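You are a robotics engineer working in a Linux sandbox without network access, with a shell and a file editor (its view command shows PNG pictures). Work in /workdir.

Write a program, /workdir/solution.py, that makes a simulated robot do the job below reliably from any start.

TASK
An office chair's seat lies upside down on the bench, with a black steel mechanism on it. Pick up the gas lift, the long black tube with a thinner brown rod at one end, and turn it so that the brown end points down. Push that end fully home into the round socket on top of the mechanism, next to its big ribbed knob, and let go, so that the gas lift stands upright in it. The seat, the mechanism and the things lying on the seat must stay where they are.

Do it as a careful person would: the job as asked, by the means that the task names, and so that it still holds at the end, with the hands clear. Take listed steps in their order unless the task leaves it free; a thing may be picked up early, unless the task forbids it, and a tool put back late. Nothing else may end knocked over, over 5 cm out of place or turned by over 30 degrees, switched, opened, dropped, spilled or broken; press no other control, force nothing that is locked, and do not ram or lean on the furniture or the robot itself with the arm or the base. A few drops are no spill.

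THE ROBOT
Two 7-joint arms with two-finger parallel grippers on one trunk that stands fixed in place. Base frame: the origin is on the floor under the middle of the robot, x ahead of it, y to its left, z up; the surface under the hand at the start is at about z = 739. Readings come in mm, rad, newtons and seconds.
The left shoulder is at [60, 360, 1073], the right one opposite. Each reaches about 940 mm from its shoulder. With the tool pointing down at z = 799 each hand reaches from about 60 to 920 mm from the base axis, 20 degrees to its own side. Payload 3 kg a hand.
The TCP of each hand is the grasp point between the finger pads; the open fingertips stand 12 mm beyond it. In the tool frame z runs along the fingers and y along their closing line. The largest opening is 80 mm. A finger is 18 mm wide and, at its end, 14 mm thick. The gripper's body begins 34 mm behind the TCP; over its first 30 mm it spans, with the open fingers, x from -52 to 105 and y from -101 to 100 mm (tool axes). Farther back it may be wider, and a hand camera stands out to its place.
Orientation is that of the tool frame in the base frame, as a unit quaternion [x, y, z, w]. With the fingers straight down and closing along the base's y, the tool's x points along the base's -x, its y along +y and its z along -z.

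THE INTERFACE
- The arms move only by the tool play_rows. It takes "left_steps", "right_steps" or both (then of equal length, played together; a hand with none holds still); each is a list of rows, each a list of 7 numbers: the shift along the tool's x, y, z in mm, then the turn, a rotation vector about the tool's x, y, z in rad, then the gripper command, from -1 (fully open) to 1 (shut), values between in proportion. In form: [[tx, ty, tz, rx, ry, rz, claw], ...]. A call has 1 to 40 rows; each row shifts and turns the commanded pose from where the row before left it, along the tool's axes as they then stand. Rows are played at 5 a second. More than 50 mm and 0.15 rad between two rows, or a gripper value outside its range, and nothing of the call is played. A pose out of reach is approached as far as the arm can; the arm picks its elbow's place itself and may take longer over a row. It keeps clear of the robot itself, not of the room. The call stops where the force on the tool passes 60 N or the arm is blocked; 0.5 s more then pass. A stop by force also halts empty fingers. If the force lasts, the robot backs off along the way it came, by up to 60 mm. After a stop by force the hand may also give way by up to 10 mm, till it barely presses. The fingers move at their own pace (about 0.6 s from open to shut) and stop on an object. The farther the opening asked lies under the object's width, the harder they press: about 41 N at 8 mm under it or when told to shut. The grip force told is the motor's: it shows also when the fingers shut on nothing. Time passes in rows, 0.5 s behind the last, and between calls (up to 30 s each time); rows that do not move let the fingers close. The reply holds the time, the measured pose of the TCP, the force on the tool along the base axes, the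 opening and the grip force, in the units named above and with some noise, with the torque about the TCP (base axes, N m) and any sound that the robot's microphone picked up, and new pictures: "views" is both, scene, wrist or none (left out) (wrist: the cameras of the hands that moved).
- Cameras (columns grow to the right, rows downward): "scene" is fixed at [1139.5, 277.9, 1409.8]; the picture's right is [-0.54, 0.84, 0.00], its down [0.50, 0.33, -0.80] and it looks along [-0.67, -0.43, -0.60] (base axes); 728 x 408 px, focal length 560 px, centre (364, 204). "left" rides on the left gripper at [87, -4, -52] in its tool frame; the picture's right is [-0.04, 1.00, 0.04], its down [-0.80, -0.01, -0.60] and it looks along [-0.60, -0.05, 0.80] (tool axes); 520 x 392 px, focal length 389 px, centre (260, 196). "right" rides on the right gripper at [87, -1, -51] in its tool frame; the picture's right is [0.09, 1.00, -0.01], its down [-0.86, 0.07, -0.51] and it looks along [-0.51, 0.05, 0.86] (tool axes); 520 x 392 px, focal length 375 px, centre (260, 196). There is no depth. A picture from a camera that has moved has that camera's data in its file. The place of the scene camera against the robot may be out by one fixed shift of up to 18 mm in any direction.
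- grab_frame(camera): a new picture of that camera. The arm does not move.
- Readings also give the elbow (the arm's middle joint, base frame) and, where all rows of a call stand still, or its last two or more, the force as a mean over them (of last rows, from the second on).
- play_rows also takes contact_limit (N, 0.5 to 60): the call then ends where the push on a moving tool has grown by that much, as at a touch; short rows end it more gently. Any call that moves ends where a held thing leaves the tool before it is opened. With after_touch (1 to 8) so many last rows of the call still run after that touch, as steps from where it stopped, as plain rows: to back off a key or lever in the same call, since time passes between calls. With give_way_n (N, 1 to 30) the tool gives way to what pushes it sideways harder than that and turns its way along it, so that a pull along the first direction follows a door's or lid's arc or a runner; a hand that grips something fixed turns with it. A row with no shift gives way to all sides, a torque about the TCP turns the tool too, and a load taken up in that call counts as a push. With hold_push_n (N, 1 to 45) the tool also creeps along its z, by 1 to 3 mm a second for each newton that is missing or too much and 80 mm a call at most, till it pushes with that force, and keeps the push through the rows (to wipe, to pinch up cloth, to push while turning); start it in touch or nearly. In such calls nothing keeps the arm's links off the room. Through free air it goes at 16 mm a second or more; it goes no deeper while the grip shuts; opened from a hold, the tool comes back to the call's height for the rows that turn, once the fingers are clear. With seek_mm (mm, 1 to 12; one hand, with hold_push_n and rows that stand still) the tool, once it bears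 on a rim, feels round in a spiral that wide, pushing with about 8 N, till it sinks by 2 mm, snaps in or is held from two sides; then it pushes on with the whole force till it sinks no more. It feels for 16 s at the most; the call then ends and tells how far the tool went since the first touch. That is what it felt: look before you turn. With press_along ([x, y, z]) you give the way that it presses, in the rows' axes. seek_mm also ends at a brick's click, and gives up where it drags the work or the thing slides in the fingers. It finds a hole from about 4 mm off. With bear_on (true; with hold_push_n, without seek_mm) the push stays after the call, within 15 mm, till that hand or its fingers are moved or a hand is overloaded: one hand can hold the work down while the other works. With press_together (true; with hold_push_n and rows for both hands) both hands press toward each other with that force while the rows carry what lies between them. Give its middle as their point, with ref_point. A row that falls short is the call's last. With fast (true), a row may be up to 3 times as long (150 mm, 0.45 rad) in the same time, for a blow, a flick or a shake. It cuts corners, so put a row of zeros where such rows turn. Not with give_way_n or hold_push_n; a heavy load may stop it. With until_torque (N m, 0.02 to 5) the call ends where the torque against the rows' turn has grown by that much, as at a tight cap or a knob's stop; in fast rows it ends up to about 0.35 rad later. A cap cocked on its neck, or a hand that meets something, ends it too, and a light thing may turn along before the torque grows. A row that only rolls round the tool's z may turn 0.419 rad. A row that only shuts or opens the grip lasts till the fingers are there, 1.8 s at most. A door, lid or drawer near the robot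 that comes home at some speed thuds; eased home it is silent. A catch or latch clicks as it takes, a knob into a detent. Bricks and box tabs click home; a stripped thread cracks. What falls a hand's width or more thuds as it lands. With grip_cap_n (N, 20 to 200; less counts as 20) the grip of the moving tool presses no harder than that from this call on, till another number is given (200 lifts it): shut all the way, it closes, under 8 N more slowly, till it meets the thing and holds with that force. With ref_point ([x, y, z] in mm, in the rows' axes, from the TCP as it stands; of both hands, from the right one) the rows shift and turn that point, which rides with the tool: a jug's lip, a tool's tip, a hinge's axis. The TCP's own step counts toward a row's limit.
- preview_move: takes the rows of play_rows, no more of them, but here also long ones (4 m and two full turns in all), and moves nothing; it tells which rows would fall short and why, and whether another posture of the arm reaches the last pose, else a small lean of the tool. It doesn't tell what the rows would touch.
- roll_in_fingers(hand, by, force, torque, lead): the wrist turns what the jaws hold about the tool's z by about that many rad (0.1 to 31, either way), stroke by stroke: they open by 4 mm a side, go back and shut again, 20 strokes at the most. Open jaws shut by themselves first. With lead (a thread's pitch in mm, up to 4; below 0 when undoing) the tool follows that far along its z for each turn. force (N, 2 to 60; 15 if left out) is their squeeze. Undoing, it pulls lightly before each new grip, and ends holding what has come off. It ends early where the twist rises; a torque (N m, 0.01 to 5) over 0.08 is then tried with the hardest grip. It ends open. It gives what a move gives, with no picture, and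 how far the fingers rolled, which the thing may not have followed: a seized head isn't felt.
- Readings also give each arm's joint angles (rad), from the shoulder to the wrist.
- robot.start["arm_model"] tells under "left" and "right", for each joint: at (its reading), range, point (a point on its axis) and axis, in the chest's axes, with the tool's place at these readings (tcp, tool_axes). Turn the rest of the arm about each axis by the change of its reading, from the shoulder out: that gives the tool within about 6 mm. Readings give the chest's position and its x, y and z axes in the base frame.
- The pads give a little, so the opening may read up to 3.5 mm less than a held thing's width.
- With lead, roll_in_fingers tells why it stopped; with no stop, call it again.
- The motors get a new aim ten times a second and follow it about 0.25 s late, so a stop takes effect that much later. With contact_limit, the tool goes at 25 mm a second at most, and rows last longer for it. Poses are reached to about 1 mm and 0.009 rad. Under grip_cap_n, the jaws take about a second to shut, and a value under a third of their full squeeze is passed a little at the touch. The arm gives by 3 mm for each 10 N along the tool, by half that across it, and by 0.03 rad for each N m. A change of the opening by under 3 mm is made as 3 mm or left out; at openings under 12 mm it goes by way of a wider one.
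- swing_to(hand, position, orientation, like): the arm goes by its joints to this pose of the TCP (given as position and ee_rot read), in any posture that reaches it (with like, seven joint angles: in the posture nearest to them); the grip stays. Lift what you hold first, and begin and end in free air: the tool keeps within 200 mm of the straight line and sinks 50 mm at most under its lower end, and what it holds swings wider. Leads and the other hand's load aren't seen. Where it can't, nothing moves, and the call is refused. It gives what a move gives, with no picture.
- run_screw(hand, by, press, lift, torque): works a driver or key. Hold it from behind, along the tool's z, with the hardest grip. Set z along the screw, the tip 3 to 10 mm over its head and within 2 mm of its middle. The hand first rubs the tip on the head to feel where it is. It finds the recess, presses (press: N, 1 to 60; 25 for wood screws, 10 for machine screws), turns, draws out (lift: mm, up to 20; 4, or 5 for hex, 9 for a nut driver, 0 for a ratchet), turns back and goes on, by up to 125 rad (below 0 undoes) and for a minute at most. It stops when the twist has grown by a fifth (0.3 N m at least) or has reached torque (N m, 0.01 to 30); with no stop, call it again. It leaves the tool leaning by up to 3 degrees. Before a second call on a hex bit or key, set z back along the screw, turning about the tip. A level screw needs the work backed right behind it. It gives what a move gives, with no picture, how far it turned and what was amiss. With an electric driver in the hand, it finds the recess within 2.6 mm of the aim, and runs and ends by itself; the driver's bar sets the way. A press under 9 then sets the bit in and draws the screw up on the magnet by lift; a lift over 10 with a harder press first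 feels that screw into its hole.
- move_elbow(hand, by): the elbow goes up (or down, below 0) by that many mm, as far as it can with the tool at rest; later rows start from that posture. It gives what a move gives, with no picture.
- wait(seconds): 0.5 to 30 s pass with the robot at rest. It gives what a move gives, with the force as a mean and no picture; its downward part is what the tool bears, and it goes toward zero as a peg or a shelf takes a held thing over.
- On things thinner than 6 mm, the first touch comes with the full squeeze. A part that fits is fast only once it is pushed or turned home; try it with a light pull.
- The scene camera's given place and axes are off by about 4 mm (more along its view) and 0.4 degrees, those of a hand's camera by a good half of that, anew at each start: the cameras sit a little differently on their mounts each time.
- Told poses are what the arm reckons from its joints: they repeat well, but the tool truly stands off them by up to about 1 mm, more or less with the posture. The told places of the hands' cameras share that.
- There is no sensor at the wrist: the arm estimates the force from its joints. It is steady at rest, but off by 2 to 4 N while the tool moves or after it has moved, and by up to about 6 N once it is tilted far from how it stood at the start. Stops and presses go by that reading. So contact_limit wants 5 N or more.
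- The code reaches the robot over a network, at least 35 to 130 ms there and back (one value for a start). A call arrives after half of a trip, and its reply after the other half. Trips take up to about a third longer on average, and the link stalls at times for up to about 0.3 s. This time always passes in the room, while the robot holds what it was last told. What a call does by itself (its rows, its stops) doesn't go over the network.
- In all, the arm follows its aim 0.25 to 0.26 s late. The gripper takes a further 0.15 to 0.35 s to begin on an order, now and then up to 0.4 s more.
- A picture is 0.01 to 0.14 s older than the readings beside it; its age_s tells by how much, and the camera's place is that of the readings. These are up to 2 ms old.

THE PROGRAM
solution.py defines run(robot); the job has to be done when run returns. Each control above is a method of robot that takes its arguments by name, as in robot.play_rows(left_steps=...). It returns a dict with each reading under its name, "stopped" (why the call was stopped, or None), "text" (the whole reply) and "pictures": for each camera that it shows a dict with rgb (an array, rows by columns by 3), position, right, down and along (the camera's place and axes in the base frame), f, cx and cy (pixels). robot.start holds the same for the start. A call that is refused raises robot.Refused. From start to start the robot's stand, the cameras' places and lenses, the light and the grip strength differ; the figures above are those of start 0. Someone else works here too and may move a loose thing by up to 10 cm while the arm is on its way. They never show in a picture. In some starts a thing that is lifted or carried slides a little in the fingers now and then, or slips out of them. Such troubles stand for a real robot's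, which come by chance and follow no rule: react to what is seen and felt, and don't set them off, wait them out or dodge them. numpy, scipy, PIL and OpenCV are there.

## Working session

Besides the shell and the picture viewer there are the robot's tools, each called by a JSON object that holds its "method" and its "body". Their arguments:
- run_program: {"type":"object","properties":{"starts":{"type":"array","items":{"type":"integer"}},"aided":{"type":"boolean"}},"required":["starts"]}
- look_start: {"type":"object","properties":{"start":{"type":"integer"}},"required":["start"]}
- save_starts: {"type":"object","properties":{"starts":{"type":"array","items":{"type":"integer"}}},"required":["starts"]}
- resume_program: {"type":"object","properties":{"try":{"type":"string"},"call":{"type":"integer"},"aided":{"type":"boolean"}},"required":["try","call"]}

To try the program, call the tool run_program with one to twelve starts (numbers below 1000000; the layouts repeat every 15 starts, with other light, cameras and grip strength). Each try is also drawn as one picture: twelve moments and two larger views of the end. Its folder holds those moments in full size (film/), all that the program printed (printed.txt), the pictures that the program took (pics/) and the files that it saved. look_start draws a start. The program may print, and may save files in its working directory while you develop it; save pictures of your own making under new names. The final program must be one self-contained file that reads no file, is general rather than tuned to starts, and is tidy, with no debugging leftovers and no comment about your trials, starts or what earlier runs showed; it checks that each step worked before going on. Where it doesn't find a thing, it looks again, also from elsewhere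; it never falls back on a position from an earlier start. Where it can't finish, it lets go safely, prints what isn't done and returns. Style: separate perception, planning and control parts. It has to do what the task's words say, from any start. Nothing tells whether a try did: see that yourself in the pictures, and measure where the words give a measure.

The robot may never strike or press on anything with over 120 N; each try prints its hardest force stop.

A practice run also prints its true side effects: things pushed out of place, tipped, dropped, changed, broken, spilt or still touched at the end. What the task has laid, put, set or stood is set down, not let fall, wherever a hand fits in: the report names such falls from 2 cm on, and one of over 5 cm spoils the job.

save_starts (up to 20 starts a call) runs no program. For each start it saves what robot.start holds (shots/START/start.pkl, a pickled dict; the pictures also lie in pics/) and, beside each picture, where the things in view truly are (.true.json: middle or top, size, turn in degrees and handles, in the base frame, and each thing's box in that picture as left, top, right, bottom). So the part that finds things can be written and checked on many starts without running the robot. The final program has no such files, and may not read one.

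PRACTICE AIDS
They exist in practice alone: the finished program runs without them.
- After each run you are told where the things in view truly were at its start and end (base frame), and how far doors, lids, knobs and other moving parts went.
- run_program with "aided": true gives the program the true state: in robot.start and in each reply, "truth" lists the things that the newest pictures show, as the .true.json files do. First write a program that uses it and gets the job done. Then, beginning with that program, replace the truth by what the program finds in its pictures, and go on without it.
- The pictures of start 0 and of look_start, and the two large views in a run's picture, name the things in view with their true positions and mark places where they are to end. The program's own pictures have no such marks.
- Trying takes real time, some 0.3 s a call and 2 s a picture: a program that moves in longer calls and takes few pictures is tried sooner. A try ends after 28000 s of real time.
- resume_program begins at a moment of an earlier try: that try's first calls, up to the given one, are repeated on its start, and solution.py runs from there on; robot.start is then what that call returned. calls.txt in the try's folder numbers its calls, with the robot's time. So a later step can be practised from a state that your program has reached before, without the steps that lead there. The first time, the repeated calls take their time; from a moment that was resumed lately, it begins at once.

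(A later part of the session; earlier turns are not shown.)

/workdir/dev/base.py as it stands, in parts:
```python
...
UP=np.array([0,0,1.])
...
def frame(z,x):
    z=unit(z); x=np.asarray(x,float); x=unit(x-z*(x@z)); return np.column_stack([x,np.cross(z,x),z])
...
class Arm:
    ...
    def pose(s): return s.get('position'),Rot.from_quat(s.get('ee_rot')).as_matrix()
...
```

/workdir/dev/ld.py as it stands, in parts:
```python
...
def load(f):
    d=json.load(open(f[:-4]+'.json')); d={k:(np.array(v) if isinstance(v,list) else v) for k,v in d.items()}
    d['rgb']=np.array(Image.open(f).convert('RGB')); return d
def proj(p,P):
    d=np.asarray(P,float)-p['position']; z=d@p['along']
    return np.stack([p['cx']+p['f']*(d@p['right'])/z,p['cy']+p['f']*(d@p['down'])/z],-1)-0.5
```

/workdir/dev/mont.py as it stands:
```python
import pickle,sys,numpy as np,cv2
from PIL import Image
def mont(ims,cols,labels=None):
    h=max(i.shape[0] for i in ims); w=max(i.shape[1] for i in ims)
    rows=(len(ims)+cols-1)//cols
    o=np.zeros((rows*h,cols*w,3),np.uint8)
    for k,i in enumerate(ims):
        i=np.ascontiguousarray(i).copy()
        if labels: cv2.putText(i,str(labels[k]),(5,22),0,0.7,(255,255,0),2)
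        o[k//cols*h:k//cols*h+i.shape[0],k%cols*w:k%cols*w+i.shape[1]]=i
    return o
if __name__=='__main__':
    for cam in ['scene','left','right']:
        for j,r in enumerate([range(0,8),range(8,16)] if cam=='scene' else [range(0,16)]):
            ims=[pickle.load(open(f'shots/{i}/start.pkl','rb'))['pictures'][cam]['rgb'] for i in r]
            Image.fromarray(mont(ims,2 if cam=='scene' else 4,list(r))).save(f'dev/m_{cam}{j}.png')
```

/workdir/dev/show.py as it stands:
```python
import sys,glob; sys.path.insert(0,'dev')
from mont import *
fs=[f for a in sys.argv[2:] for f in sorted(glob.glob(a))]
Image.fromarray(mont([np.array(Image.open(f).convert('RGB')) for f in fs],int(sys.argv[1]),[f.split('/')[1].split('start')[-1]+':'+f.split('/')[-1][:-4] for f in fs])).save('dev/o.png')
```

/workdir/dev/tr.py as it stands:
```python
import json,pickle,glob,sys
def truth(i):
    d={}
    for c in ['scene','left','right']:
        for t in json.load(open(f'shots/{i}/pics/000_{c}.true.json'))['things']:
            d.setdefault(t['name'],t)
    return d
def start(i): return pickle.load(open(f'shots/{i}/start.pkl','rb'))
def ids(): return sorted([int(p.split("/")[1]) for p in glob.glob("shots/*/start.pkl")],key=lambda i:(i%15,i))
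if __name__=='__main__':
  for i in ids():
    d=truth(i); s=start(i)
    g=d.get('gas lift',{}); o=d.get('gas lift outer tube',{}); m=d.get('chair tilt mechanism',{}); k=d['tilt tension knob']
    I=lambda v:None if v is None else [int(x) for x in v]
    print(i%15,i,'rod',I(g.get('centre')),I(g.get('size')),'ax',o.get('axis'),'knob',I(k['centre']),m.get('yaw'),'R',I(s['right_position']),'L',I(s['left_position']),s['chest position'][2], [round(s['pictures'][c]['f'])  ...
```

```bash
cd /workdir; for r in runs/008* runs/009*; do sed 's/ q \[[^]]*\]//' $r/printed.txt | sed "s/\['stopped'.*'truth'\]//" | cut -c1-420; done
```

```text
 right t 37.3 p [ 780.5   66.8 1195. ] F [-1.3 -0.3  0. ] T [ 0.29  0.23 -0.47] w 52.7 40.9 stop None
 left t 40.5 p [ 791.3  239.4 1066.2] F [-1.1  1.7  1.6] T [-0.25  0.    0.05] w 80.0 0.2 stop None
seek right t 57.2 p [ 777.2   62.3 1195. ] F [ 0.6 -1.4  2.8] T [ 0.09  0.15 -0.3 ] w 52.4 41.1 stop None
   depth -9.0 ['t: 57.2', 'the right tool went since the first touch: [-3.5, -4.3, 0.1]'] ['stopped', 'text', 't', "right joints allow a turn about the tool's z of", 'the right tool went since the first touch', 'chest position', 'chest axes', 'truth', 'pictures']
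[([777.0, 61.0, 1187.0], [0.02, 0.02, -1.0], None), ([781.0, 64.0, 995.0], None, [899.0, 1091.0])]
push10 right t 59.9 p [ 777.7   62.1 1195. ] F [-1.  -1.7  2. ] T [ 0.12  0.19 -0.46] w 52.4 41.3 stop None
   depth -9.0 ['t: 59.9'] ['stopped', 'text', 't', "right joints allow a turn about the tool's z of", 'chest position', 'chest axes', 'truth', 'pictures']
push15 right t 62.5 p [ 777.2   62.2 1195. ] F [-0.8 -1.5  6.4] T [ 0.06  0.22 -0.46] w 52.4 41.2 stop None
   depth -9.0 ['t: 62.5'] ['stopped', 'text', 't', "right joints allow a turn about the tool's z of", 'chest position', 'chest axes', 'truth', 'pictures']
push20 right t 65.0 p [ 776.5   61.6 1195.2] F [-0.3 -1.2 11.5] T [ 0.05  0.24 -0.46] w 52.4 41.5 stop None
   depth -9.2 ['t: 65.0'] ['stopped', 'text', 't', "right joints allow a turn about the tool's z of", 'chest position', 'chest axes', 'truth', 'pictures']
push30 right t 67.6 p [ 775.6   61.9 1195. ] F [-0.4 -2.3 21.5] T [-0.02  0.31 -0.46] w 52.4 40.8 stop None
   depth -9.0 ['t: 67.6'] ['stopped', 'text', 't', "right joints allow a turn about the tool's z of", 'chest position', 'chest axes', 'truth', 'pictures']
push45 right t 70.2 p [ 775.1   61.5 1194.9] F [-0.5 -2.6 36.8] T [-0.13  0.52 -0.49] w 52.4 40.5 stop None
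   depth -8.9 ['t: 70.2'] ['stopped', 'text', 't', "right joints allow a turn about the tool's z of", 'chest position', 'chest axes', 'truth', 'pictures']
[([775.0, 60.0, 1187.0], [0.03, 0.02, -1.0], None), ([781.0, 64.0, 995.0], None, [898.0, 1091.0])]
more right t 71.6 p [ 774.6   61.8 1194.9] F [ 0.2 -2.8 41.1] T [-0.24  0.43 -0.22] w 52.4 40.7 stop None
   depth -8.9 ['t: 71.6'] ['stopped', 'text', 't', "right joints allow a turn about the tool's z of", 'chest position', 'chest axes', 'truth', 'pictures']
more right t 73.0 p [ 774.3   61.9 1194.8] F [ 0.2 -2.8 45.4] T [-0.17  0.42 -0.21] w 52.4 40.5 stop None
   depth -8.8 ['t: 73.0'] ['stopped', 'text', 't', "right joints allow a turn about the tool's z of", 'chest position', 'chest axes', 'truth', 'pictures']
more right t 74.4 p [ 774.4   62.  1193.9] F [ 0.2 -3.3 47.4] T [-0.14  0.43 -0.27] w 52.7 41.1 stop None
   depth -7.9 ['t: 74.4'] ['stopped', 'text', 't', "right joints allow a turn about the tool's z of", 'chest position', 'chest axes', 'truth', 'pictures']
more right t 75.7 p [ 775.    61.6 1190.6] F [-1.8 -2.9 46.9] T [-0.22  0.44 -0.45] w 52.4 40.5 stop None
   depth -4.6 ['t: 75.7'] ['stopped', 'text', 't', "right joints allow a turn about the tool's z of", 'chest position', 'chest axes', 'truth', 'pictures']
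[([775.0, 60.0, 1187.0], [0.03, 0.02, -1.0], None), ([781.0, 64.0, 995.0], None, [898.0, 1091.0])]
relax right t 77.8 p [ 777.1   61.7 1190.6] F [-0.9 -0.4  7.4] T [ 0.07  0.06 -0.43] w 52.4 40.6 stop None
   depth -4.6 ['t: 77.8'] ['stopped', 'text', 't', "right joints allow a turn about the tool's z of", 'chest position', 'chest axes', 'truth', 'pictures']
relax right t 79.7 p [ 777.3   62.1 1190.6] F [ 0.6 -0.7 -0.9] T [ 0.09 -0.01 -0.15] w 52.4 40.6 stop None
   depth -4.6 ['t: 79.7'] ['stopped', 'text', 't', "right joints allow a turn about the tool's z of", 'chest position', 'chest axes', 'truth', 'pictures']
relax right t 81.7 p [ 777.6   62.1 1190.6] F [ 0.1 -0.7  0.3] T [ 0.    0.19 -0.3 ] w 52.4 40.4 stop None
   depth -4.6 ['t: 81.7'] ['stopped', 'text', 't', "right joints allow a turn about the tool's z of", 'chest position', 'chest axes', 'truth', 'pictures']
pull right t 83.8 p [ 776.5   61.7 1194.2] F [-2.9 -1.7 -8.5] T [-0.04  0.45 -0.5 ] w 52.4 41.2 stop None
   depth -8.2 ['t: 83.8'] ['stopped', 'text', 't', "right joints allow a turn about the tool's z of", 'chest position', 'chest axes', 'truth', 'pictures']
pull right t 85.2 p [ 776.8   62.6 1197.8] F [-2.1 -0.4 -9.1] T [ 0.09  0.39 -0.34] w 52.4 40.8 stop None
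   depth -11.8 ['t: 85.2'] ['stopped', 'text', 't', "right joints allow a turn about the tool's z of", 'chest position', 'chest axes', 'truth', 'pictures']
pull right t 86.6 p [ 777.    62.1 1201.1] F [-2.8 -0.4 -8.1] T [-0.16  0.45 -0.47] w 52.4 40.8 stop None
   depth -15.1 ['t: 86.6'] ['stopped', 'text', 't', "right joints allow a turn about the tool's z of", 'chest position', 'chest axes', 'truth', 'pictures']
pull right t 87.9 p [ 777.    62.1 1205. ] F [-3.2 -0.8 -9.6] T [ 0.11  0.4  -0.59] w 52.4 41.3 stop None
   depth -19.0 ['t: 87.9'] ['stopped', 'text', 't', "right joints allow a turn about the tool's z of", 'chest position', 'chest axes', 'truth', 'pictures']
back right t 90.5 p [ 776.5   61.4 1190.6] F [-4.3 -2.2 -5.2] T [ 0.05  0.71 -0.51] w 52.4 40.7 stop None
   depth -4.6 ['t: 90.5'] ['stopped', 'text', 't', "right joints allow a turn about the tool's z of", 'chest position', 'chest axes', 'truth', 'pictures']
 right t 93.0 p [ 776.6   61.6 1189.4] F [-2.6 -1.8  1.5] T [ 0.09  0.66 -0.38] w 80.0 0.1 stop None
   depth -3.4 ['t: 93.0'] ['stopped', 'text', 't', "right joints allow a turn about the tool's z of", 'chest position', 'chest axes', 'truth', 'pictures']
 right t 95.2 p [ 726.2  -47.3 1189.1] F [-2.3  0.2  0.3] T [ 0.06  0.44 -0.46] w 80.0 0.2 stop None
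[([1100.0, 43.0, 821.0], None, [784.0, 858.0])]
 right t 42.6 p [ 783.   203.1 1038.2] F [  2.    0.6 -10. ] T [0.26 0.2  0.17] w 47.5 35.9 stop None
 left t 46.8 p [ 788.5  376.4 1004.1] F [ 1.3  1.3 -0.2] T [-0.17  0.41 -0.22] w 80.2 0.0 stop None
seek right t 65.3 p [ 787.8  202.5 1001.4] F [-0.2  0.7 -1.9] T [ 0.23 -0.08 -0.02] w 47.1 35.3 stop stopped in row 10 (right hand): it sank and bears again, or is held from two sides; the commanded pose is now the measured one
   depth 29.6 ['t: 65.3', 'the right tool went since the first touch: [5.0, -0.4, 1.3]', 'heard: snap', 'stopped in row 10 (right hand): it sank and bears again, or is held from two sides; the commanded pose is now the measured one'] ['stopped', 'text', 't', "right joints allow a turn about the tool's z of", 'the right tool went since the first touch', 'chest position', 'chest axes', 'heard', 'stopped in row 10 (righ
[([787.0, 201.0, 1054.0], [0.0, 0.0, -1.0], None), ([787.0, 201.0, 879.0], None, [792.0, 965.0])]
push10 right t 68.1 p [ 787.8  202.5 1001.3] F [ 0.   0.2 -1.3] T [0.06 0.1  0.02] w 47.1 35.7 stop None
   depth 29.7 ['t: 68.1'] ['stopped', 'text', 't', "right joints allow a turn about the tool's z of", 'chest position', 'chest axes', 'truth', 'pictures']
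push15 right t 70.7 p [ 787.8  202.5 1001.3] F [-0.6 -0.3  5.4] T [-0.03  0.21 -0.01] w 47.1 35.9 stop None
   depth 29.7 ['t: 70.7'] ['stopped', 'text', 't', "right joints allow a turn about the tool's z of", 'chest position', 'chest axes', 'truth', 'pictures']
push20 right t 73.3 p [ 787.8  202.5 1001.3] F [-1.1 -0.9 10.9] T [-0.14  0.32  0.  ] w 47.1 36.2 stop None
   depth 29.7 ['t: 73.3'] ['stopped', 'text', 't', "right joints allow a turn about the tool's z of", 'chest position', 'chest axes', 'truth', 'pictures']
push30 right t 75.9 p [ 787.9  202.5 1001.3] F [-2.3 -2.1 21.8] T [-0.23  0.48  0.01] w 47.1 35.3 stop None
   depth 29.7 ['t: 75.9'] ['stopped', 'text', 't', "right joints allow a turn about the tool's z of", 'chest position', 'chest axes', 'truth', 'pictures']
push45 right t 78.5 p [ 787.9  202.6 1001.2] F [-5.3 -4.4 35.4] T [-0.27  0.51 -0.02] w 47.1 35.7 stop None
   depth 29.8 ['t: 78.5'] ['stopped', 'text', 't', "right joints allow a turn about the tool's z of", 'chest position', 'chest axes', 'truth', 'pictures']
[([787.0, 201.0, 1054.0], [0.0, 0.0, -1.0], None), ([787.0, 201.0, 878.0], None, [792.0, 965.0])]
more right t 80.0 p [ 787.9  202.6 1001.2] F [-6.2 -5.  39.6] T [-0.29  0.53  0.  ] w 47.1 35.5 stop None
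   depth 29.8 ['t: 80.0'] ['stopped', 'text', 't', "right joints allow a turn about the tool's z of", 'chest position', 'chest axes', 'truth', 'pictures']
more right t 81.5 p [ 788.   202.6 1001.2] F [-7.1 -5.8 43.8] T [-0.37  0.58  0.01] w 47.1 35.8 stop None
   depth 29.8 ['t: 81.5'] ['stopped', 'text', 't', "right joints allow a turn about the tool's z of", 'chest position', 'chest axes', 'truth', 'pictures']
more right t 82.9 p [ 788.   202.7 1001.2] F [-8.2 -6.5 48. ] T [-0.38  0.63  0.  ] w 47.1 35.8 stop None
   depth 29.8 ['t: 82.9'] ['stopped', 'text', 't', "right joints allow a turn about the tool's z of", 'chest position', 'chest axes', 'truth', 'pictures']
more right t 84.3 p [ 788.   202.7 1001.1] F [-9.5 -7.3 52.1] T [-0.36  0.64 -0.01] w 47.1 35.2 stop None
   depth 29.9 ['t: 84.3'] ['stopped', 'text', 't', "right joints allow a turn about the tool's z of", 'chest position', 'chest axes', 'truth', 'pictures']
[([787.0, 201.0, 1054.0], [0.0, 0.0, -1.0], None), ([787.0, 201.0, 878.0], None, [792.0, 965.0])]
relax right t 86.4 p [ 788.   202.7 1001.1] F [-3.3 -2.1  9.9] T [ 0.38 -0.16  0.01] w 47.1 35.1 stop None
   depth 29.9 ['t: 86.4'] ['stopped', 'text', 't', "right joints allow a turn about the tool's z of", 'chest position', 'chest axes', 'truth', 'pictures']
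relax right t 88.4 p [ 788.   202.7 1001.1] F [-2.7 -1.5  2.8] T [ 0.45 -0.28  0.02] w 47.1 35.5 stop None
   depth 29.9 ['t: 88.4'] ['stopped', 'text', 't', "right joints allow a turn about the tool's z of", 'chest position', 'chest axes', 'truth', 'pictures']
relax right t 90.4 p [ 788.   202.7 1001.1] F [-2.5 -1.4  1.5] T [ 0.46 -0.28  0.03] w 47.1 35.4 stop None
   depth 29.9 ['t: 90.4'] ['stopped', 'text', 't', "right joints allow a turn about the tool's z of", 'chest position', 'chest axes', 'truth', 'pictures']
pull right t 91.8 p [ 788.1  202.7 1001.1] F [-2.  -0.7 -4.5] T [ 0.51 -0.38  0.03] w 47.1 35.8 stop None
   depth 29.9 ['t: 91.8'] ['stopped', 'text', 't', "right joints allow a turn about the tool's z of", 'chest position', 'chest axes', 'truth', 'pictures']
pull right t 93.2 p [ 788.1  202.7 1001.1] F [ -2.2  -0.1 -13. ] T [ 0.5  -0.41  0.02] w 47.1 35.1 stop None
   depth 29.9 ['t: 93.2'] ['stopped', 'text', 't', "right joints allow a turn about the tool's z of", 'chest position', 'chest axes', 'truth', 'pictures']
pull right t 94.7 p [ 788.8  202.7 1002.3] F [  1.3   0.8 -26.3] T [ 0.47 -0.51  0.06] w 47.1 35.8 stop None
   depth 28.7 ['t: 94.7'] ['stopped', 'text', 't', "right joints allow a turn about the tool's z of", 'chest position', 'chest axes', 'truth', 'pictures']
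pull right t 96.2 p [ 788.8  202.5 1006.4] F [  2.1   1.1 -25.8] T [ 0.45 -0.21  0.15] w 47.1 35.4 stop None
   depth 24.6 ['t: 96.2'] ['stopped', 'text', 't', "right joints allow a turn about the tool's z of", 'chest position', 'chest axes', 'truth', 'pictures']
back right t 98.8 p [ 789.   202.5 1001. ] F [  0.4  -1.1 -13.1] T [ 0.45 -0.24  0.22] w 47.1 35.7 stop None
   depth 30.0 ['t: 98.8'] ['stopped', 'text', 't', "right joints allow a turn about the tool's z of", 'chest position', 'chest axes', 'truth', 'pictures']
 right t 101.2 p [ 789.1  202.5 1001.3] F [0.7 0.1 1. ] T [0.17 0.11 0.14] w 80.2 0.0 stop None
   depth 29.7 ['t: 101.2'] ['stopped', 'text', 't', "right joints allow a turn about the tool's z of", 'chest position', 'chest axes', 'truth', 'pictures']
 right t 103.5 p [738.   94.  997.1] F [ 1.7  1.3 -1.2] T [ 0.32  0.18 -0.06] w 80.2 0.1 stop None
[([788.0, 201.0, 1054.0], [0.0, 0.0, -1.0], None), ([788.0, 201.0, 879.0], None, [792.0, 965.0])]
```

```bash
cd /workdir; python3 - <<'E'
import sys; sys.path.insert(0,'dev')
from tr import *
import collections
seen=collections.defaultdict(list)
for i in ids():
    d=truth(i); g=d['gas lift']['centre']; st=d['gas lift']['tilt']<45
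    for k,v in d.items():
        if k in('gas lift','gas lift outer tube','machine screw','tilt housing','chair tilt mechanism','tilt tension knob','chair seat','seat height lever','long cross-head screwdriver','sponge'):continue
        dx,dy=v['centre'][0]-g[0],v['centre'][1]-g[1]
        if dx*dx+dy*dy<400**2: seen[(k,st)].append((i,int(dx),int(dy),int(v['foot_top_z'][1]-v['foot_top_z'][0]) if 'foot_top_z' in v else None))
for k,v in seen.items(): print(k,len(v),v[:14])
E
cat > dev/e4.py <<'E'
np.set_printoptions(precision=2,suppress=True,linewidth=250)
def hd(az,el=0):
    az,el=np.radians([az,el]); return np.array([np.cos(az)*np.cos(el),np.sin(az)*np.cos(el),-np.sin(el)])
def run(robot):
    st={k:v for k,v in robot.start.items() if k!='pictures'}
    L=Arm(robot,'left',st); R=Arm(robot,'right',st); out=[(robot.start['pictures'],robot.start['truth'])]
    for n,(r,l) in enumerate(((((430,-400,1230),15),((430,110,1230),5)),(((430,-130,1230),-10),((430,380,1230),-25)),(((500,-270,1330),0),((500,240,1330),-10)))):
        rows=[]
        for A,(p,yaw) in((R,r),(L,l)):
            way=[(np.array(p,float),frame(-UP,-hd(yaw)))]
            if n==0: q,G=A.pose(); way.insert(0,(np.r_[430,q[1:]],G))
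            rows.append(A.rows(way))
        m=max(map(len,rows)); rows=[x+[[0,0,0,0,0,0,-1]]*(m-len(x)) for x in rows]
        x=robot.play_rows(right_steps=rows[0],left_steps=rows[1],views='wrist'); st.update({k:v for k,v in x.items() if k!='pictures'})
        out.append((x['pictures'],x['truth']))
    pickle.dump(out,open('survey.pkl','wb'))
E
cat dev/base.py dev/e4.py > solution.py
```

```text
('oil can', True) 18 [(0, -226, -306, 197), (15, -231, -310, 197), (30, -220, -306, 197), (1005, -226, -303, 197), (1007, -229, -149, 198), (3, -214, -149, 200), (18, -212, -149, 200), (33, -209, -149, 200), (48, -246, -301, 200), (1008, -212, -149, 200), (7, -149, -154, 199), (22, -149, -155, 199), (37, -149, -155, 199), (52, -151, -155, 199)]
('scrubbing brush', False) 2 [(2, 20, -352, 85), (47, 20, -352, 85)]
('flat washer', False) 1 [(47, 251, -117, 2)]
('mug', True) 5 [(1007, 135, -139, 101), (9, -160, -161, 101), (24, -160, -161, 101), (39, -189, -162, 101), (500019, -159, -161, 101)]
('lid', True) 5 [(3, -13, -176, 14), (33, -10, -176, 14), (48, 183, -104, 14), (1008, -11, -176, 14), (1000, -148, -80, 14)]
('water bottle', True) 6 [(3, -13, -176, 229), (18, -12, -177, 229), (33, -10, -176, 229), (48, 183, -104, 229), (1008, -11, -176, 229), (1000, -148, -80, 230)]
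('kitchen roll', True) 11 [(34, -159, -173, 247), (49, -160, -174, 247), (20, -165, -77, 245), (35, -173, -77, 245), (1010, -180, -74, 245), (500015, -169, -77, 245), (8, -229, -131, 245), (23, -230, -131, 245), (38, -229, -131, 245), (53, -229, -131, 245), (500018, -172, -159, 245)]
```

{"method": "run_program", "body": {"starts": [3,4,6,7,8,10,12,26], "aided": true}}

```text
start 3: the program ran to its end; ended at 8 s after 3 calls; force stops 0; side effects: none; picture: runs/010_start3/film.png
truly, at the start (base frame, mm): tilt housing middle [730.0, 104.0, 867.0], turned to -0.0 degrees (shut 0.0, open 10.0); gas lift outer tube middle [759.0, -257.0, 1045.0], slid to -0.0 (shut 0.0, open 107.0); lid middle [746.0, -433.0, 979.0], turned 3.0 degrees; seat height lever middle [751.0, -123.0, 883.0], turned to -0.0 degrees (shut 0.0, open 9.0); gas lift middle [759.0, -257.0, 850.0], turned -95.0 degrees; tilt tension knob middle [683.0, 108.0, 924.0], turned to 0.0 degrees (shut 0.0, open 720.0); oil can middle [545.0, -406.0, 853.0], turned 104.0 degrees; long cross-head screwdriver middle [607.0, -1.0, 847.0], turned -20.0 degrees; machine screw middle [733.0, 194.0, 839.0], turned 74.0 degrees; water bottle middle [746.0, -433.0, 868.0], turned 3.0 degrees; chair tilt mechanism middle [751.0, 101.0, 855.0], turned -96.0 degrees; machine screw middle [624.0, 59.0, 845.0], turned -96.0 degrees; chair seat middle [745.0, 101.0, 800.0], turned -96.0 degrees
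truly, at the end (base frame, mm): tilt housing middle [730.0, 104.0, 867.0], turned to -0.0 degrees (shut 0.0, open 10.0); gas lift outer tube middle [759.0, -257.0, 1045.0], slid to -0.0 (shut 0.0, open 107.0)
truly, parts that move: tilt housing turns from 0 (shut) to 10 (open) degrees: -0 at the start, -0 to -0 on the way, -0 at the end; gas lift outer tube slides from 0 (shut) to 107 (open) mm: -0 at the start, -0 to -0 on the way, -0 at the end; seat height lever turns from 0 (shut) to 9 (open) degrees: -0 at the start, -0 to -0 on the way, -0 at the end; tilt tension knob turns from 0 (shut) to 720 (open) degrees: 0 at the start, 0 to 0 on the way, 0 at the end

start 4: the program ran to its end; ended at 7 s after 3 calls; force stops 0; side effects: none; picture: runs/010_start4/film.png
truly, at the start (base frame, mm): tilt housing middle [817.0, 191.0, 740.0], turned to -0.0 degrees (shut 0.0, open 10.0); tilt tension knob middle [776.0, 188.0, 789.0], turned to 0.0 degrees (shut 0.0, open 720.0); gas lift outer tube middle [660.0, -113.0, 665.0], slid to -0.0 (shut 0.0, open 93.0); machine screw middle [805.0, 268.0, 716.0], turned 84.0 degrees; machine screw middle [733.0, 137.0, 721.0], turned -85.0 degrees; chair tilt mechanism middle [835.0, 192.0, 730.0], turned -85.0 degrees; long cross-head screwdriver middle [728.0, 83.0, 723.0], turned -10.0 degrees; seat height lever middle [869.0, 1.0, 753.0], turned to -0.0 degrees (shut 0.0, open 9.0); gas lift middle [828.0, -110.0, 665.0], turned -89.0 degrees; chair seat middle [830.0, 191.0, 682.0], turned -85.0 degrees; sponge middle [914.0, -286.0, 657.0]
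truly, at the end (base frame, mm): tilt housing middle [817.0, 191.0, 740.0], turned to -0.0 degrees (shut 0.0, open 10.0)
truly, parts that move: tilt housing turns from 0 (shut) to 10 (open) degrees: -0 at the start, -0 to -0 on the way, -0 at the end; tilt tension knob turns from 0 (shut) to 720 (open) degrees: 0 at the start, 0 to 0 on the way, 0 at the end; gas lift outer tube slides from 0 (shut) to 93 (open) mm: -0 at the start, -0 to -0 on the way, -0 at the end; seat height lever turns from 0 (shut) to 9 (open) degrees: -0 at the start, -0 to -0 on the way, -0 at the end

start 6: the program ran to its end; ended at 8 s after 3 calls; force stops 0; side effects: none; picture: runs/010_start6/film.png
truly, at the start (base frame, mm): tilt housing middle [681.0, 122.0, 854.0], turned to -0.0 degrees (shut 0.0, open 10.0); gas lift outer tube middle [739.0, -250.0, 1031.0], slid to -0.0 (shut 0.0, open 106.0); tilt tension knob middle [634.0, 125.0, 911.0], turned to 0.0 degrees (shut 0.0, open 720.0); gas lift middle [740.0, -250.0, 838.0], turned -94.0 degrees; seat height lever middle [712.0, -101.0, 870.0], turned to -0.0 degrees (shut 0.0, open 9.0); machine screw middle [578.0, 73.0, 833.0], turned -93.0 degrees; machine screw middle [679.0, 212.0, 827.0], turned 77.0 degrees; chair tilt mechanism middle [702.0, 121.0, 843.0], turned -93.0 degrees; long cross-head screwdriver middle [564.0, 13.0, 835.0], turned -17.0 degrees; chair seat middle [696.0, 121.0, 788.0], turned -93.0 degrees; sponge middle [698.0, -460.0, 759.0]
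truly, at the end (base frame, mm): tilt housing middle [681.0, 122.0, 854.0], turned to -0.0 degrees (shut 0.0, open 10.0); gas lift outer tube middle [739.0, -250.0, 1031.0], slid to -0.0 (shut 0.0, open 106.0)
truly, parts that move: tilt housing turns from 0 (shut) to 10 (open) degrees: -0 at the start, -0 to -0 on the way, -0 at the end; gas lift outer tube slides from 0 (shut) to 106 (open) mm: -0 at the start, -0 to -0 on the way, -0 at the end; tilt tension knob turns from 0 (shut) to 720 (open) degrees: 0 at the start, 0 to 0 on the way, 0 at the end; seat height lever turns from 0 (shut) to 9 (open) degrees: -0 at the start, -0 to -0 on the way, -0 at the end

start 7: the program ran to its end; ended at 8 s after 3 calls; force stops 0; side effects: none; picture: runs/010_start7/film.png
truly, at the start (base frame, mm): tilt housing middle [673.0, 187.0, 866.0], turned to -0.0 degrees (shut 0.0, open 10.0); gas lift outer tube middle [762.0, -163.0, 1043.0], slid to -0.0 (shut 0.0, open 107.0); tilt tension knob middle [625.0, 186.0, 923.0], turned to 0.0 degrees (shut 0.0, open 720.0); machine screw middle [663.0, 277.0, 838.0], turned 82.0 degrees; seat height lever middle [723.0, -34.0, 881.0], turned to -0.0 degrees (shut 0.0, open 9.0); long cross-head screwdriver middle [565.0, 67.0, 846.0], turned -12.0 degrees; chair tilt mechanism middle [694.0, 188.0, 854.0], turned -88.0 degrees; machine screw middle [574.0, 129.0, 844.0], turned -88.0 degrees; gas lift middle [762.0, -163.0, 849.0], turned -88.0 degrees; oil can middle [613.0, -317.0, 852.0], turned 95.0 degrees; chair seat middle [688.0, 187.0, 799.0], turned -88.0 degrees
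truly, at the end (base frame, mm): tilt housing middle [673.0, 187.0, 866.0], turned to -0.0 degrees (shut 0.0, open 10.0); gas lift outer tube middle [762.0, -163.0, 1043.0], slid to -0.0 (shut 0.0, open 107.0); tilt tension knob middle [625.0, 186.0, 923.0], turned to 0.0 degrees (shut 0.0, open 720.0)
truly, parts that move: tilt housing turns from 0 (shut) to 10 (open) degrees: -0 at the start, -0 to -0 on the way, -0 at the end; gas lift outer tube slides from 0 (shut) to 107 (open) mm: -0 at the start, -0 to -0 on the way, -0 at the end; tilt tension knob turns from 0 (shut) to 720 (open) degrees: 0 at the start, 0 to 0 on the way, 0 at the end; seat height lever turns from 0 (shut) to 9 (open) degrees: -0 at the start, -0 to -0 on the way, -0 at the end

start 8: the program ran to its end; ended at 7 s after 3 calls; force stops 0; side effects: none; picture: runs/010_start8/film.png
truly, at the start (base frame, mm): tilt housing middle [724.0, 52.0, 859.0], turned to -0.0 degrees (shut 0.0, open 10.0); gas lift outer tube middle [766.0, -297.0, 1036.0], slid to -0.0 (shut 0.0, open 107.0); tilt tension knob middle [677.0, 56.0, 916.0], turned to 0.0 degrees (shut 0.0, open 720.0); kitchen roll middle [537.0, -428.0, 869.0], turned -85.0 degrees; machine screw middle [725.0, 142.0, 831.0], turned 75.0 degrees; seat height lever middle [748.0, -173.0, 875.0], turned to -0.0 degrees (shut 0.0, open 9.0); machine screw middle [619.0, 6.0, 837.0], turned -95.0 degrees; long cross-head screwdriver middle [604.0, -54.0, 840.0], turned -19.0 degrees; chair tilt mechanism middle [745.0, 50.0, 847.0], turned -95.0 degrees; gas lift middle [766.0, -297.0, 842.0], turned -99.0 degrees; chair seat middle [739.0, 50.0, 793.0], turned -95.0 degrees
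truly, at the end (base frame, mm): tilt housing middle [724.0, 52.0, 859.0], turned to -0.0 degrees (shut 0.0, open 10.0); gas lift outer tube middle [766.0, -297.0, 1036.0], slid to -0.0 (shut 0.0, open 107.0)
truly, parts that move: tilt housing turns from 0 (shut) to 10 (open) degrees: -0 at the start, -0 to -0 on the way, -0 at the end; gas lift outer tube slides from 0 (shut) to 107 (open) mm: -0 at the start, -0 to -0 on the way, -0 at the end; tilt tension knob turns from 0 (shut) to 720 (open) degrees: 0 at the start, 0 to 0 on the way, 0 at the end; seat height lever turns from 0 (shut) to 9 (open) degrees: -0 at the start, -0 to -0 on the way, -0 at the end

start 10: the program ran to its end; ended at 8 s after 3 calls; force stops 0; side effects: none; picture: runs/010_start10/film.png
truly, at the start (base frame, mm): tilt housing middle [835.0, 120.0, 733.0], turned to -0.0 degrees (shut 0.0, open 10.0); gas lift outer tube middle [628.0, -151.0, 658.0], slid to -0.0 (shut 0.0, open 92.0); tilt tension knob middle [795.0, 124.0, 782.0], turned to 0.0 degrees (shut 0.0, open 720.0); gas lift middle [794.0, -171.0, 658.0], turned -97.0 degrees; seat height lever middle [853.0, -75.0, 746.0], turned to -0.0 degrees (shut 0.0, open 9.0); long cross-head screwdriver middle [730.0, 30.0, 716.0], turned -20.0 degrees; machine screw middle [744.0, 82.0, 714.0], turned -96.0 degrees; machine screw middle [838.0, 197.0, 709.0], turned 74.0 degrees; chair tilt mechanism middle [853.0, 118.0, 723.0], turned -96.0 degrees
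truly, at the end (base frame, mm): tilt housing middle [835.0, 120.0, 733.0], turned to -0.0 degrees (shut 0.0, open 10.0)
truly, parts that move: tilt housing turns from 0 (shut) to 10 (open) degrees: -0 at the start, -0 to -0 on the way, -0 at the end; gas lift outer tube slides from 0 (shut) to 92 (open) mm: -0 at the start, -0 to -0 on the way, -0 at the end; tilt tension knob turns from 0 (shut) to 720 (open) degrees: 0 at the start, 0 to 0 on the way, 0 at the end; seat height lever turns from 0 (shut) to 9 (open) degrees: -0 at the start, -0 to -0 on the way, -0 at the end

start 12: the program ran to its end; ended at 7 s after 3 calls; force stops 0; side effects: none; picture: runs/010_start12/film.png
truly, at the start (base frame, mm): tilt housing middle [697.0, 194.0, 836.0], turned to -0.0 degrees (shut 0.0, open 10.0); tilt tension knob middle [650.0, 191.0, 892.0], turned to 0.0 degrees (shut 0.0, open 720.0); seat height lever middle [752.0, -21.0, 851.0], turned to -0.0 degrees (shut 0.0, open 9.0); gas lift middle [698.0, -157.0, 751.0], turned -86.0 degrees; machine screw middle [602.0, 135.0, 815.0], turned -86.0 degrees; gas lift outer tube middle [508.0, -169.0, 751.0], slid to -0.0 (shut 0.0, open 105.0); machine screw middle [685.0, 282.0, 809.0], turned 83.0 degrees; chair tilt mechanism middle [717.0, 196.0, 825.0], turned -86.0 degrees; long cross-head screwdriver middle [595.0, 74.0, 817.0], turned -10.0 degrees; chair seat middle [712.0, 195.0, 771.0], turned -86.0 degrees; sponge middle [871.0, -430.0, 742.0]
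truly, at the end (base frame, mm): tilt housing middle [697.0, 194.0, 836.0], turned to -0.0 degrees (shut 0.0, open 10.0)
truly, parts that move: tilt housing turns from 0 (shut) to 10 (open) degrees: -0 at the start, -0 to -0 on the way, -0 at the end; tilt tension knob turns from 0 (shut) to 720 (open) degrees: 0 at the start, 0 to 0 on the way, 0 at the end; seat height lever turns from 0 (shut) to 9 (open) degrees: -0 at the start, -0 to -0 on the way, -0 at the end; gas lift outer tube slides from 0 (shut) to 105 (open) mm: -0 at the start, -0 to -0 on the way, -0 at the end

start 26: the program ran to its end; ended at 8 s after 3 calls; force stops 0; side effects: none; picture: runs/010_start26/film.png
truly, at the start (base frame, mm): tilt housing middle [743.0, 261.0, 740.0], turned to -0.0 degrees (shut 0.0, open 10.0); gas lift outer tube middle [582.0, -75.0, 665.0], slid to -0.0 (shut 0.0, open 93.0); tilt tension knob middle [702.0, 257.0, 789.0], turned to 0.0 degrees (shut 0.0, open 720.0); gas lift middle [749.0, -47.0, 665.0], turned -80.0 degrees; long cross-head screwdriver middle [657.0, 151.0, 723.0], turned -8.0 degrees; seat height lever middle [800.0, 73.0, 753.0], turned to -0.0 degrees (shut 0.0, open 9.0); machine screw middle [661.0, 205.0, 721.0], turned -84.0 degrees; machine screw middle [729.0, 338.0, 716.0], turned 86.0 degrees; chair tilt mechanism middle [761.0, 263.0, 729.0], turned -84.0 degrees
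truly, at the end (base frame, mm): tilt housing middle [743.0, 261.0, 740.0], turned to -0.0 degrees (shut 0.0, open 10.0)
truly, parts that move: tilt housing turns from 0 (shut) to 10 (open) degrees: -0 at the start, -0 to -0 on the way, -0 at the end; gas lift outer tube slides from 0 (shut) to 93 (open) mm: -0 at the start, -0 to -0 on the way, -0 at the end; tilt tension knob turns from 0 (shut) to 720 (open) degrees: 0 at the start, 0 to 0 on the way, 0 at the end; seat height lever turns from 0 (shut) to 9 (open) degrees: -0 at the start, -0 to -0 on the way, -0 at the end
```

```bash
cd /workdir; python3 dev/show.py 3 'runs/010_start4/pics/00[1-9]*right.png' 'runs/010_start4/pics/00[1-9]*left.png' 'runs/010_start8/pics/00[1-9]*right.png' 'runs/010_start8/pics/00[1-9]*left.png'
```

```text
(no output)
```

View /workdir/dev/o.png

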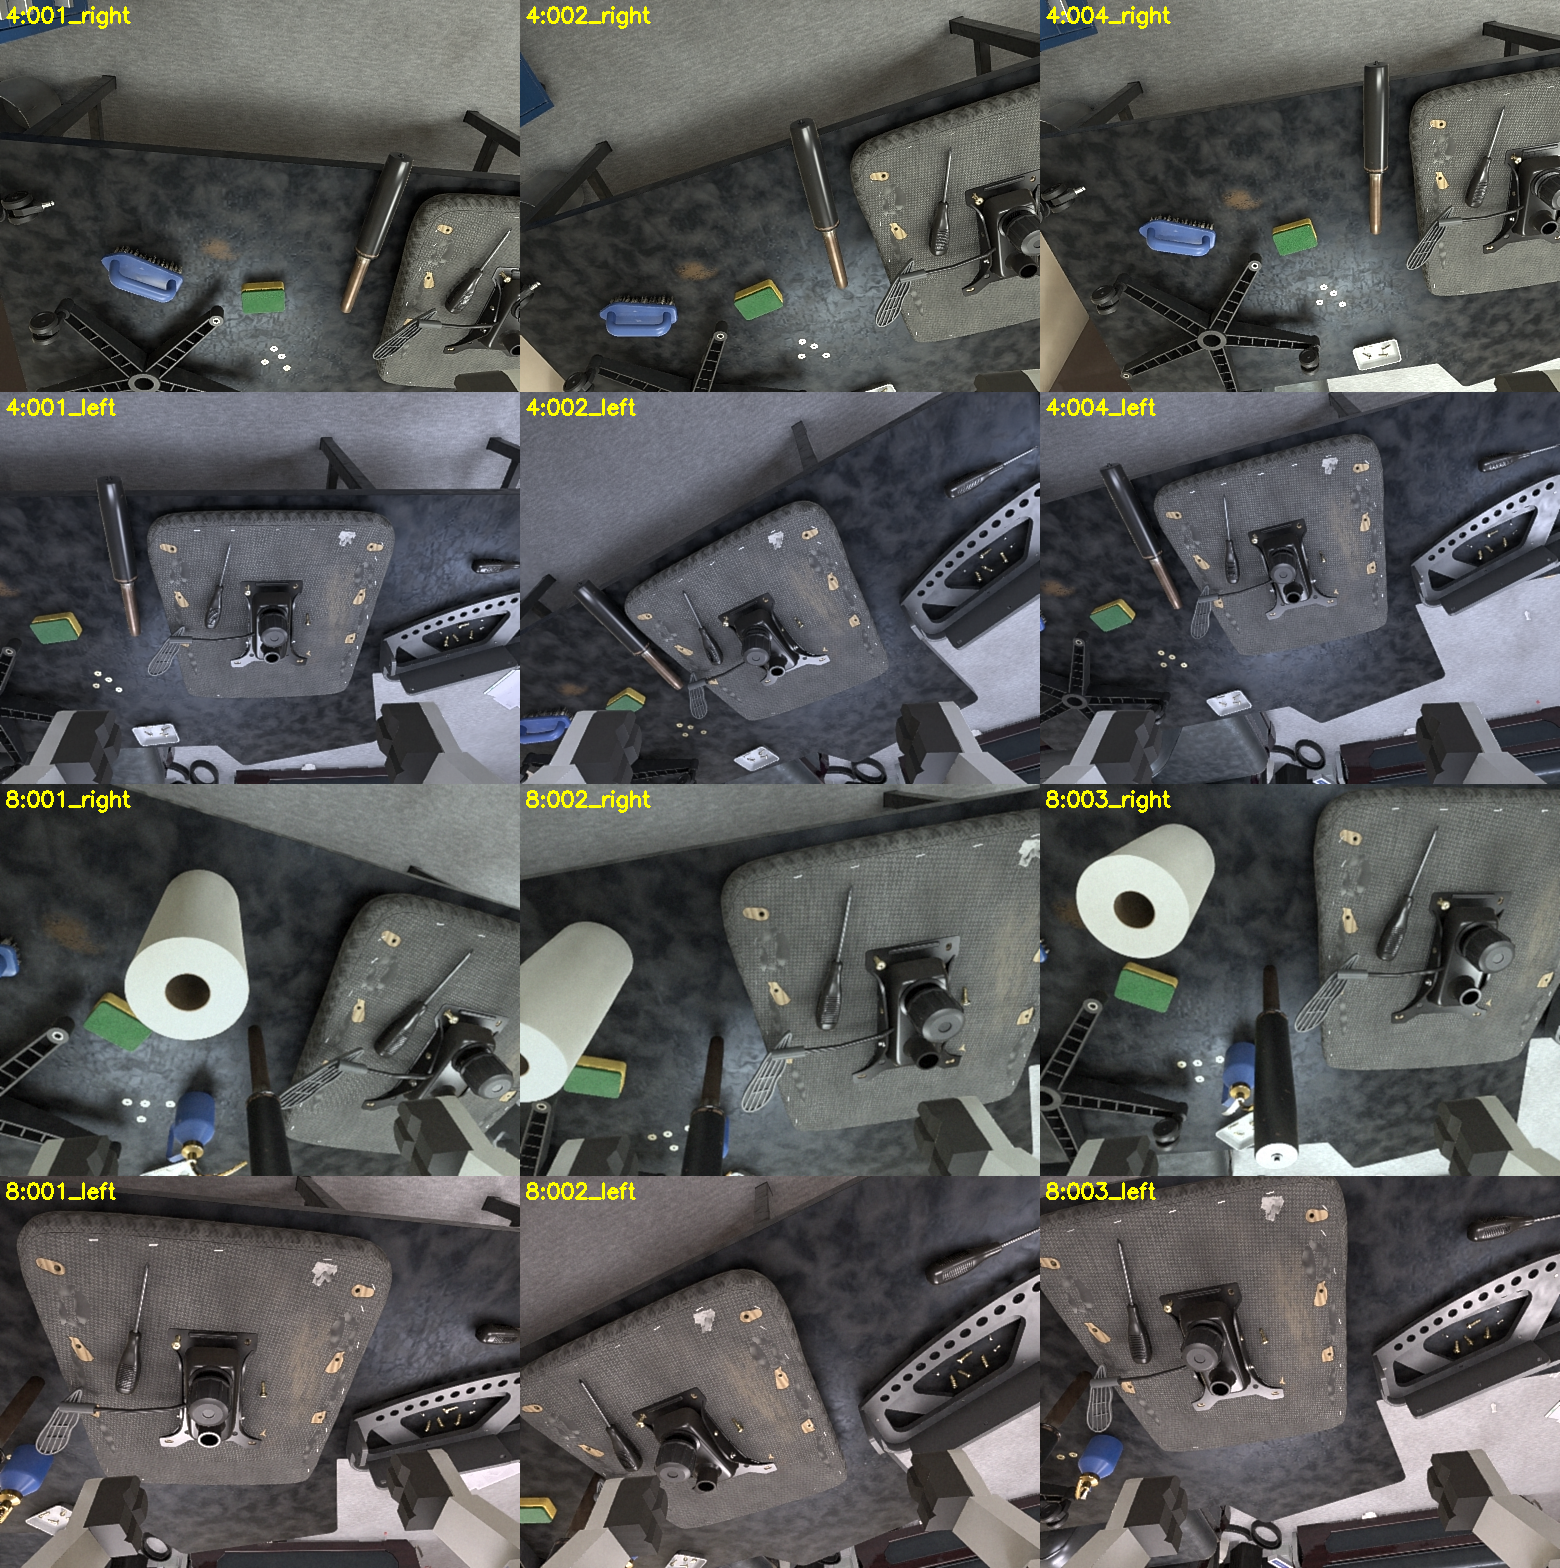

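```bash
cd /workdir; cat > dev/col.py <<'E'
import sys; sys.path.insert(0,'dev')
from tr import *; from ld import *; from mont import mont; import cv2
np.set_printoptions(precision=2,suppress=True,linewidth=200)
def chroma(rgb):
    l=np.log(cv2.GaussianBlur(rgb.astype(np.float32),(0,0),1.2)+8)
    c=np.stack([l[...,0]-l[...,1],l[...,1]-l[...,2]],-1)
    return c-np.median(c.reshape(-1,2),0),l.mean(2)-np.median(l.mean(2))
rows=[];ims=[];lab=[]
for i in ids():
    d=truth(i); p=start(i)['pictures']['right']
    g=np.array(d['gas lift']['centre']); o=np.array(d['gas lift outer tube']['centre']); L=d['gas lift']['size'][2]
    a=(o-g)/np.linalg.norm(o-g); n=np.cross(a,g-p['position']); n/=np.linalg.norm(n)
    c,l=chroma(p['rgb'])
    def med(ss,ts):
        uv=proj(p,np.array([g+a*s+n*t for s in ss for t in ts])).round().astype(int); uv=uv[(uv[:,1]>=0)&(uv[:,1]<392)]
        return np.r_[np.median(c[uv[:,1],uv[:,0]],0),np.median(l[uv[:,1],uv[:,0]])] if len(uv) else np.full(3,np.nan)
    rows.append(np.r_[i,a[2]>.5,med(range(-80,30,8),(-7,0,7)),med(range(100,250,8),(-15,0,15))])
rows=np.array(rows)
for m in (0,1):
    r=rows[rows[:,1]==m]; print(m,len(r)); print(np.nanpercentile(r[:,2:],[0,10,50,90,100],axis=0))
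for s in (8,4,7,10):
    for pics,_ in pickle.load(open(f'runs/010_start{s}/survey.pkl','rb'))[1:]:
        c,l=chroma(pics['right']['rgb']); b=np.minimum(c[...,0],c[...,1])+0.0
        ims.append(cv2.applyColorMap(np.clip(b*1000+50,0,255).astype(np.uint8),cv2.COLORMAP_VIRIDIS)[...,::-1]); lab.append(s)
Image.fromarray(mont(ims,3,lab)).resize((1170,1176)).save('dev/o.png')
E
python3 dev/col.py
```

```text
0 35
[[ 0.1   0.07  0.32  0.   -0.01 -0.44]
 [ 0.11  0.1   0.35  0.   -0.   -0.36]
 [ 0.16  0.13  0.49  0.01  0.01 -0.19]
 [ 0.18  0.18  0.69  0.02  0.04 -0.06]
 [ 0.19  0.2   0.84  0.03  0.05  0.03]]
1 42
[[ 0.15  0.11 -1.02 -0.06 -0.04 -1.17]
 [ 0.16  0.13 -0.9  -0.01 -0.03 -1.  ]
 [ 0.18  0.17 -0.79 -0.    0.01 -0.82]
 [ 0.2   0.21 -0.58  0.01  0.03 -0.63]
 [ 0.24  0.24 -0.41  0.02  0.06 -0.51]]
```

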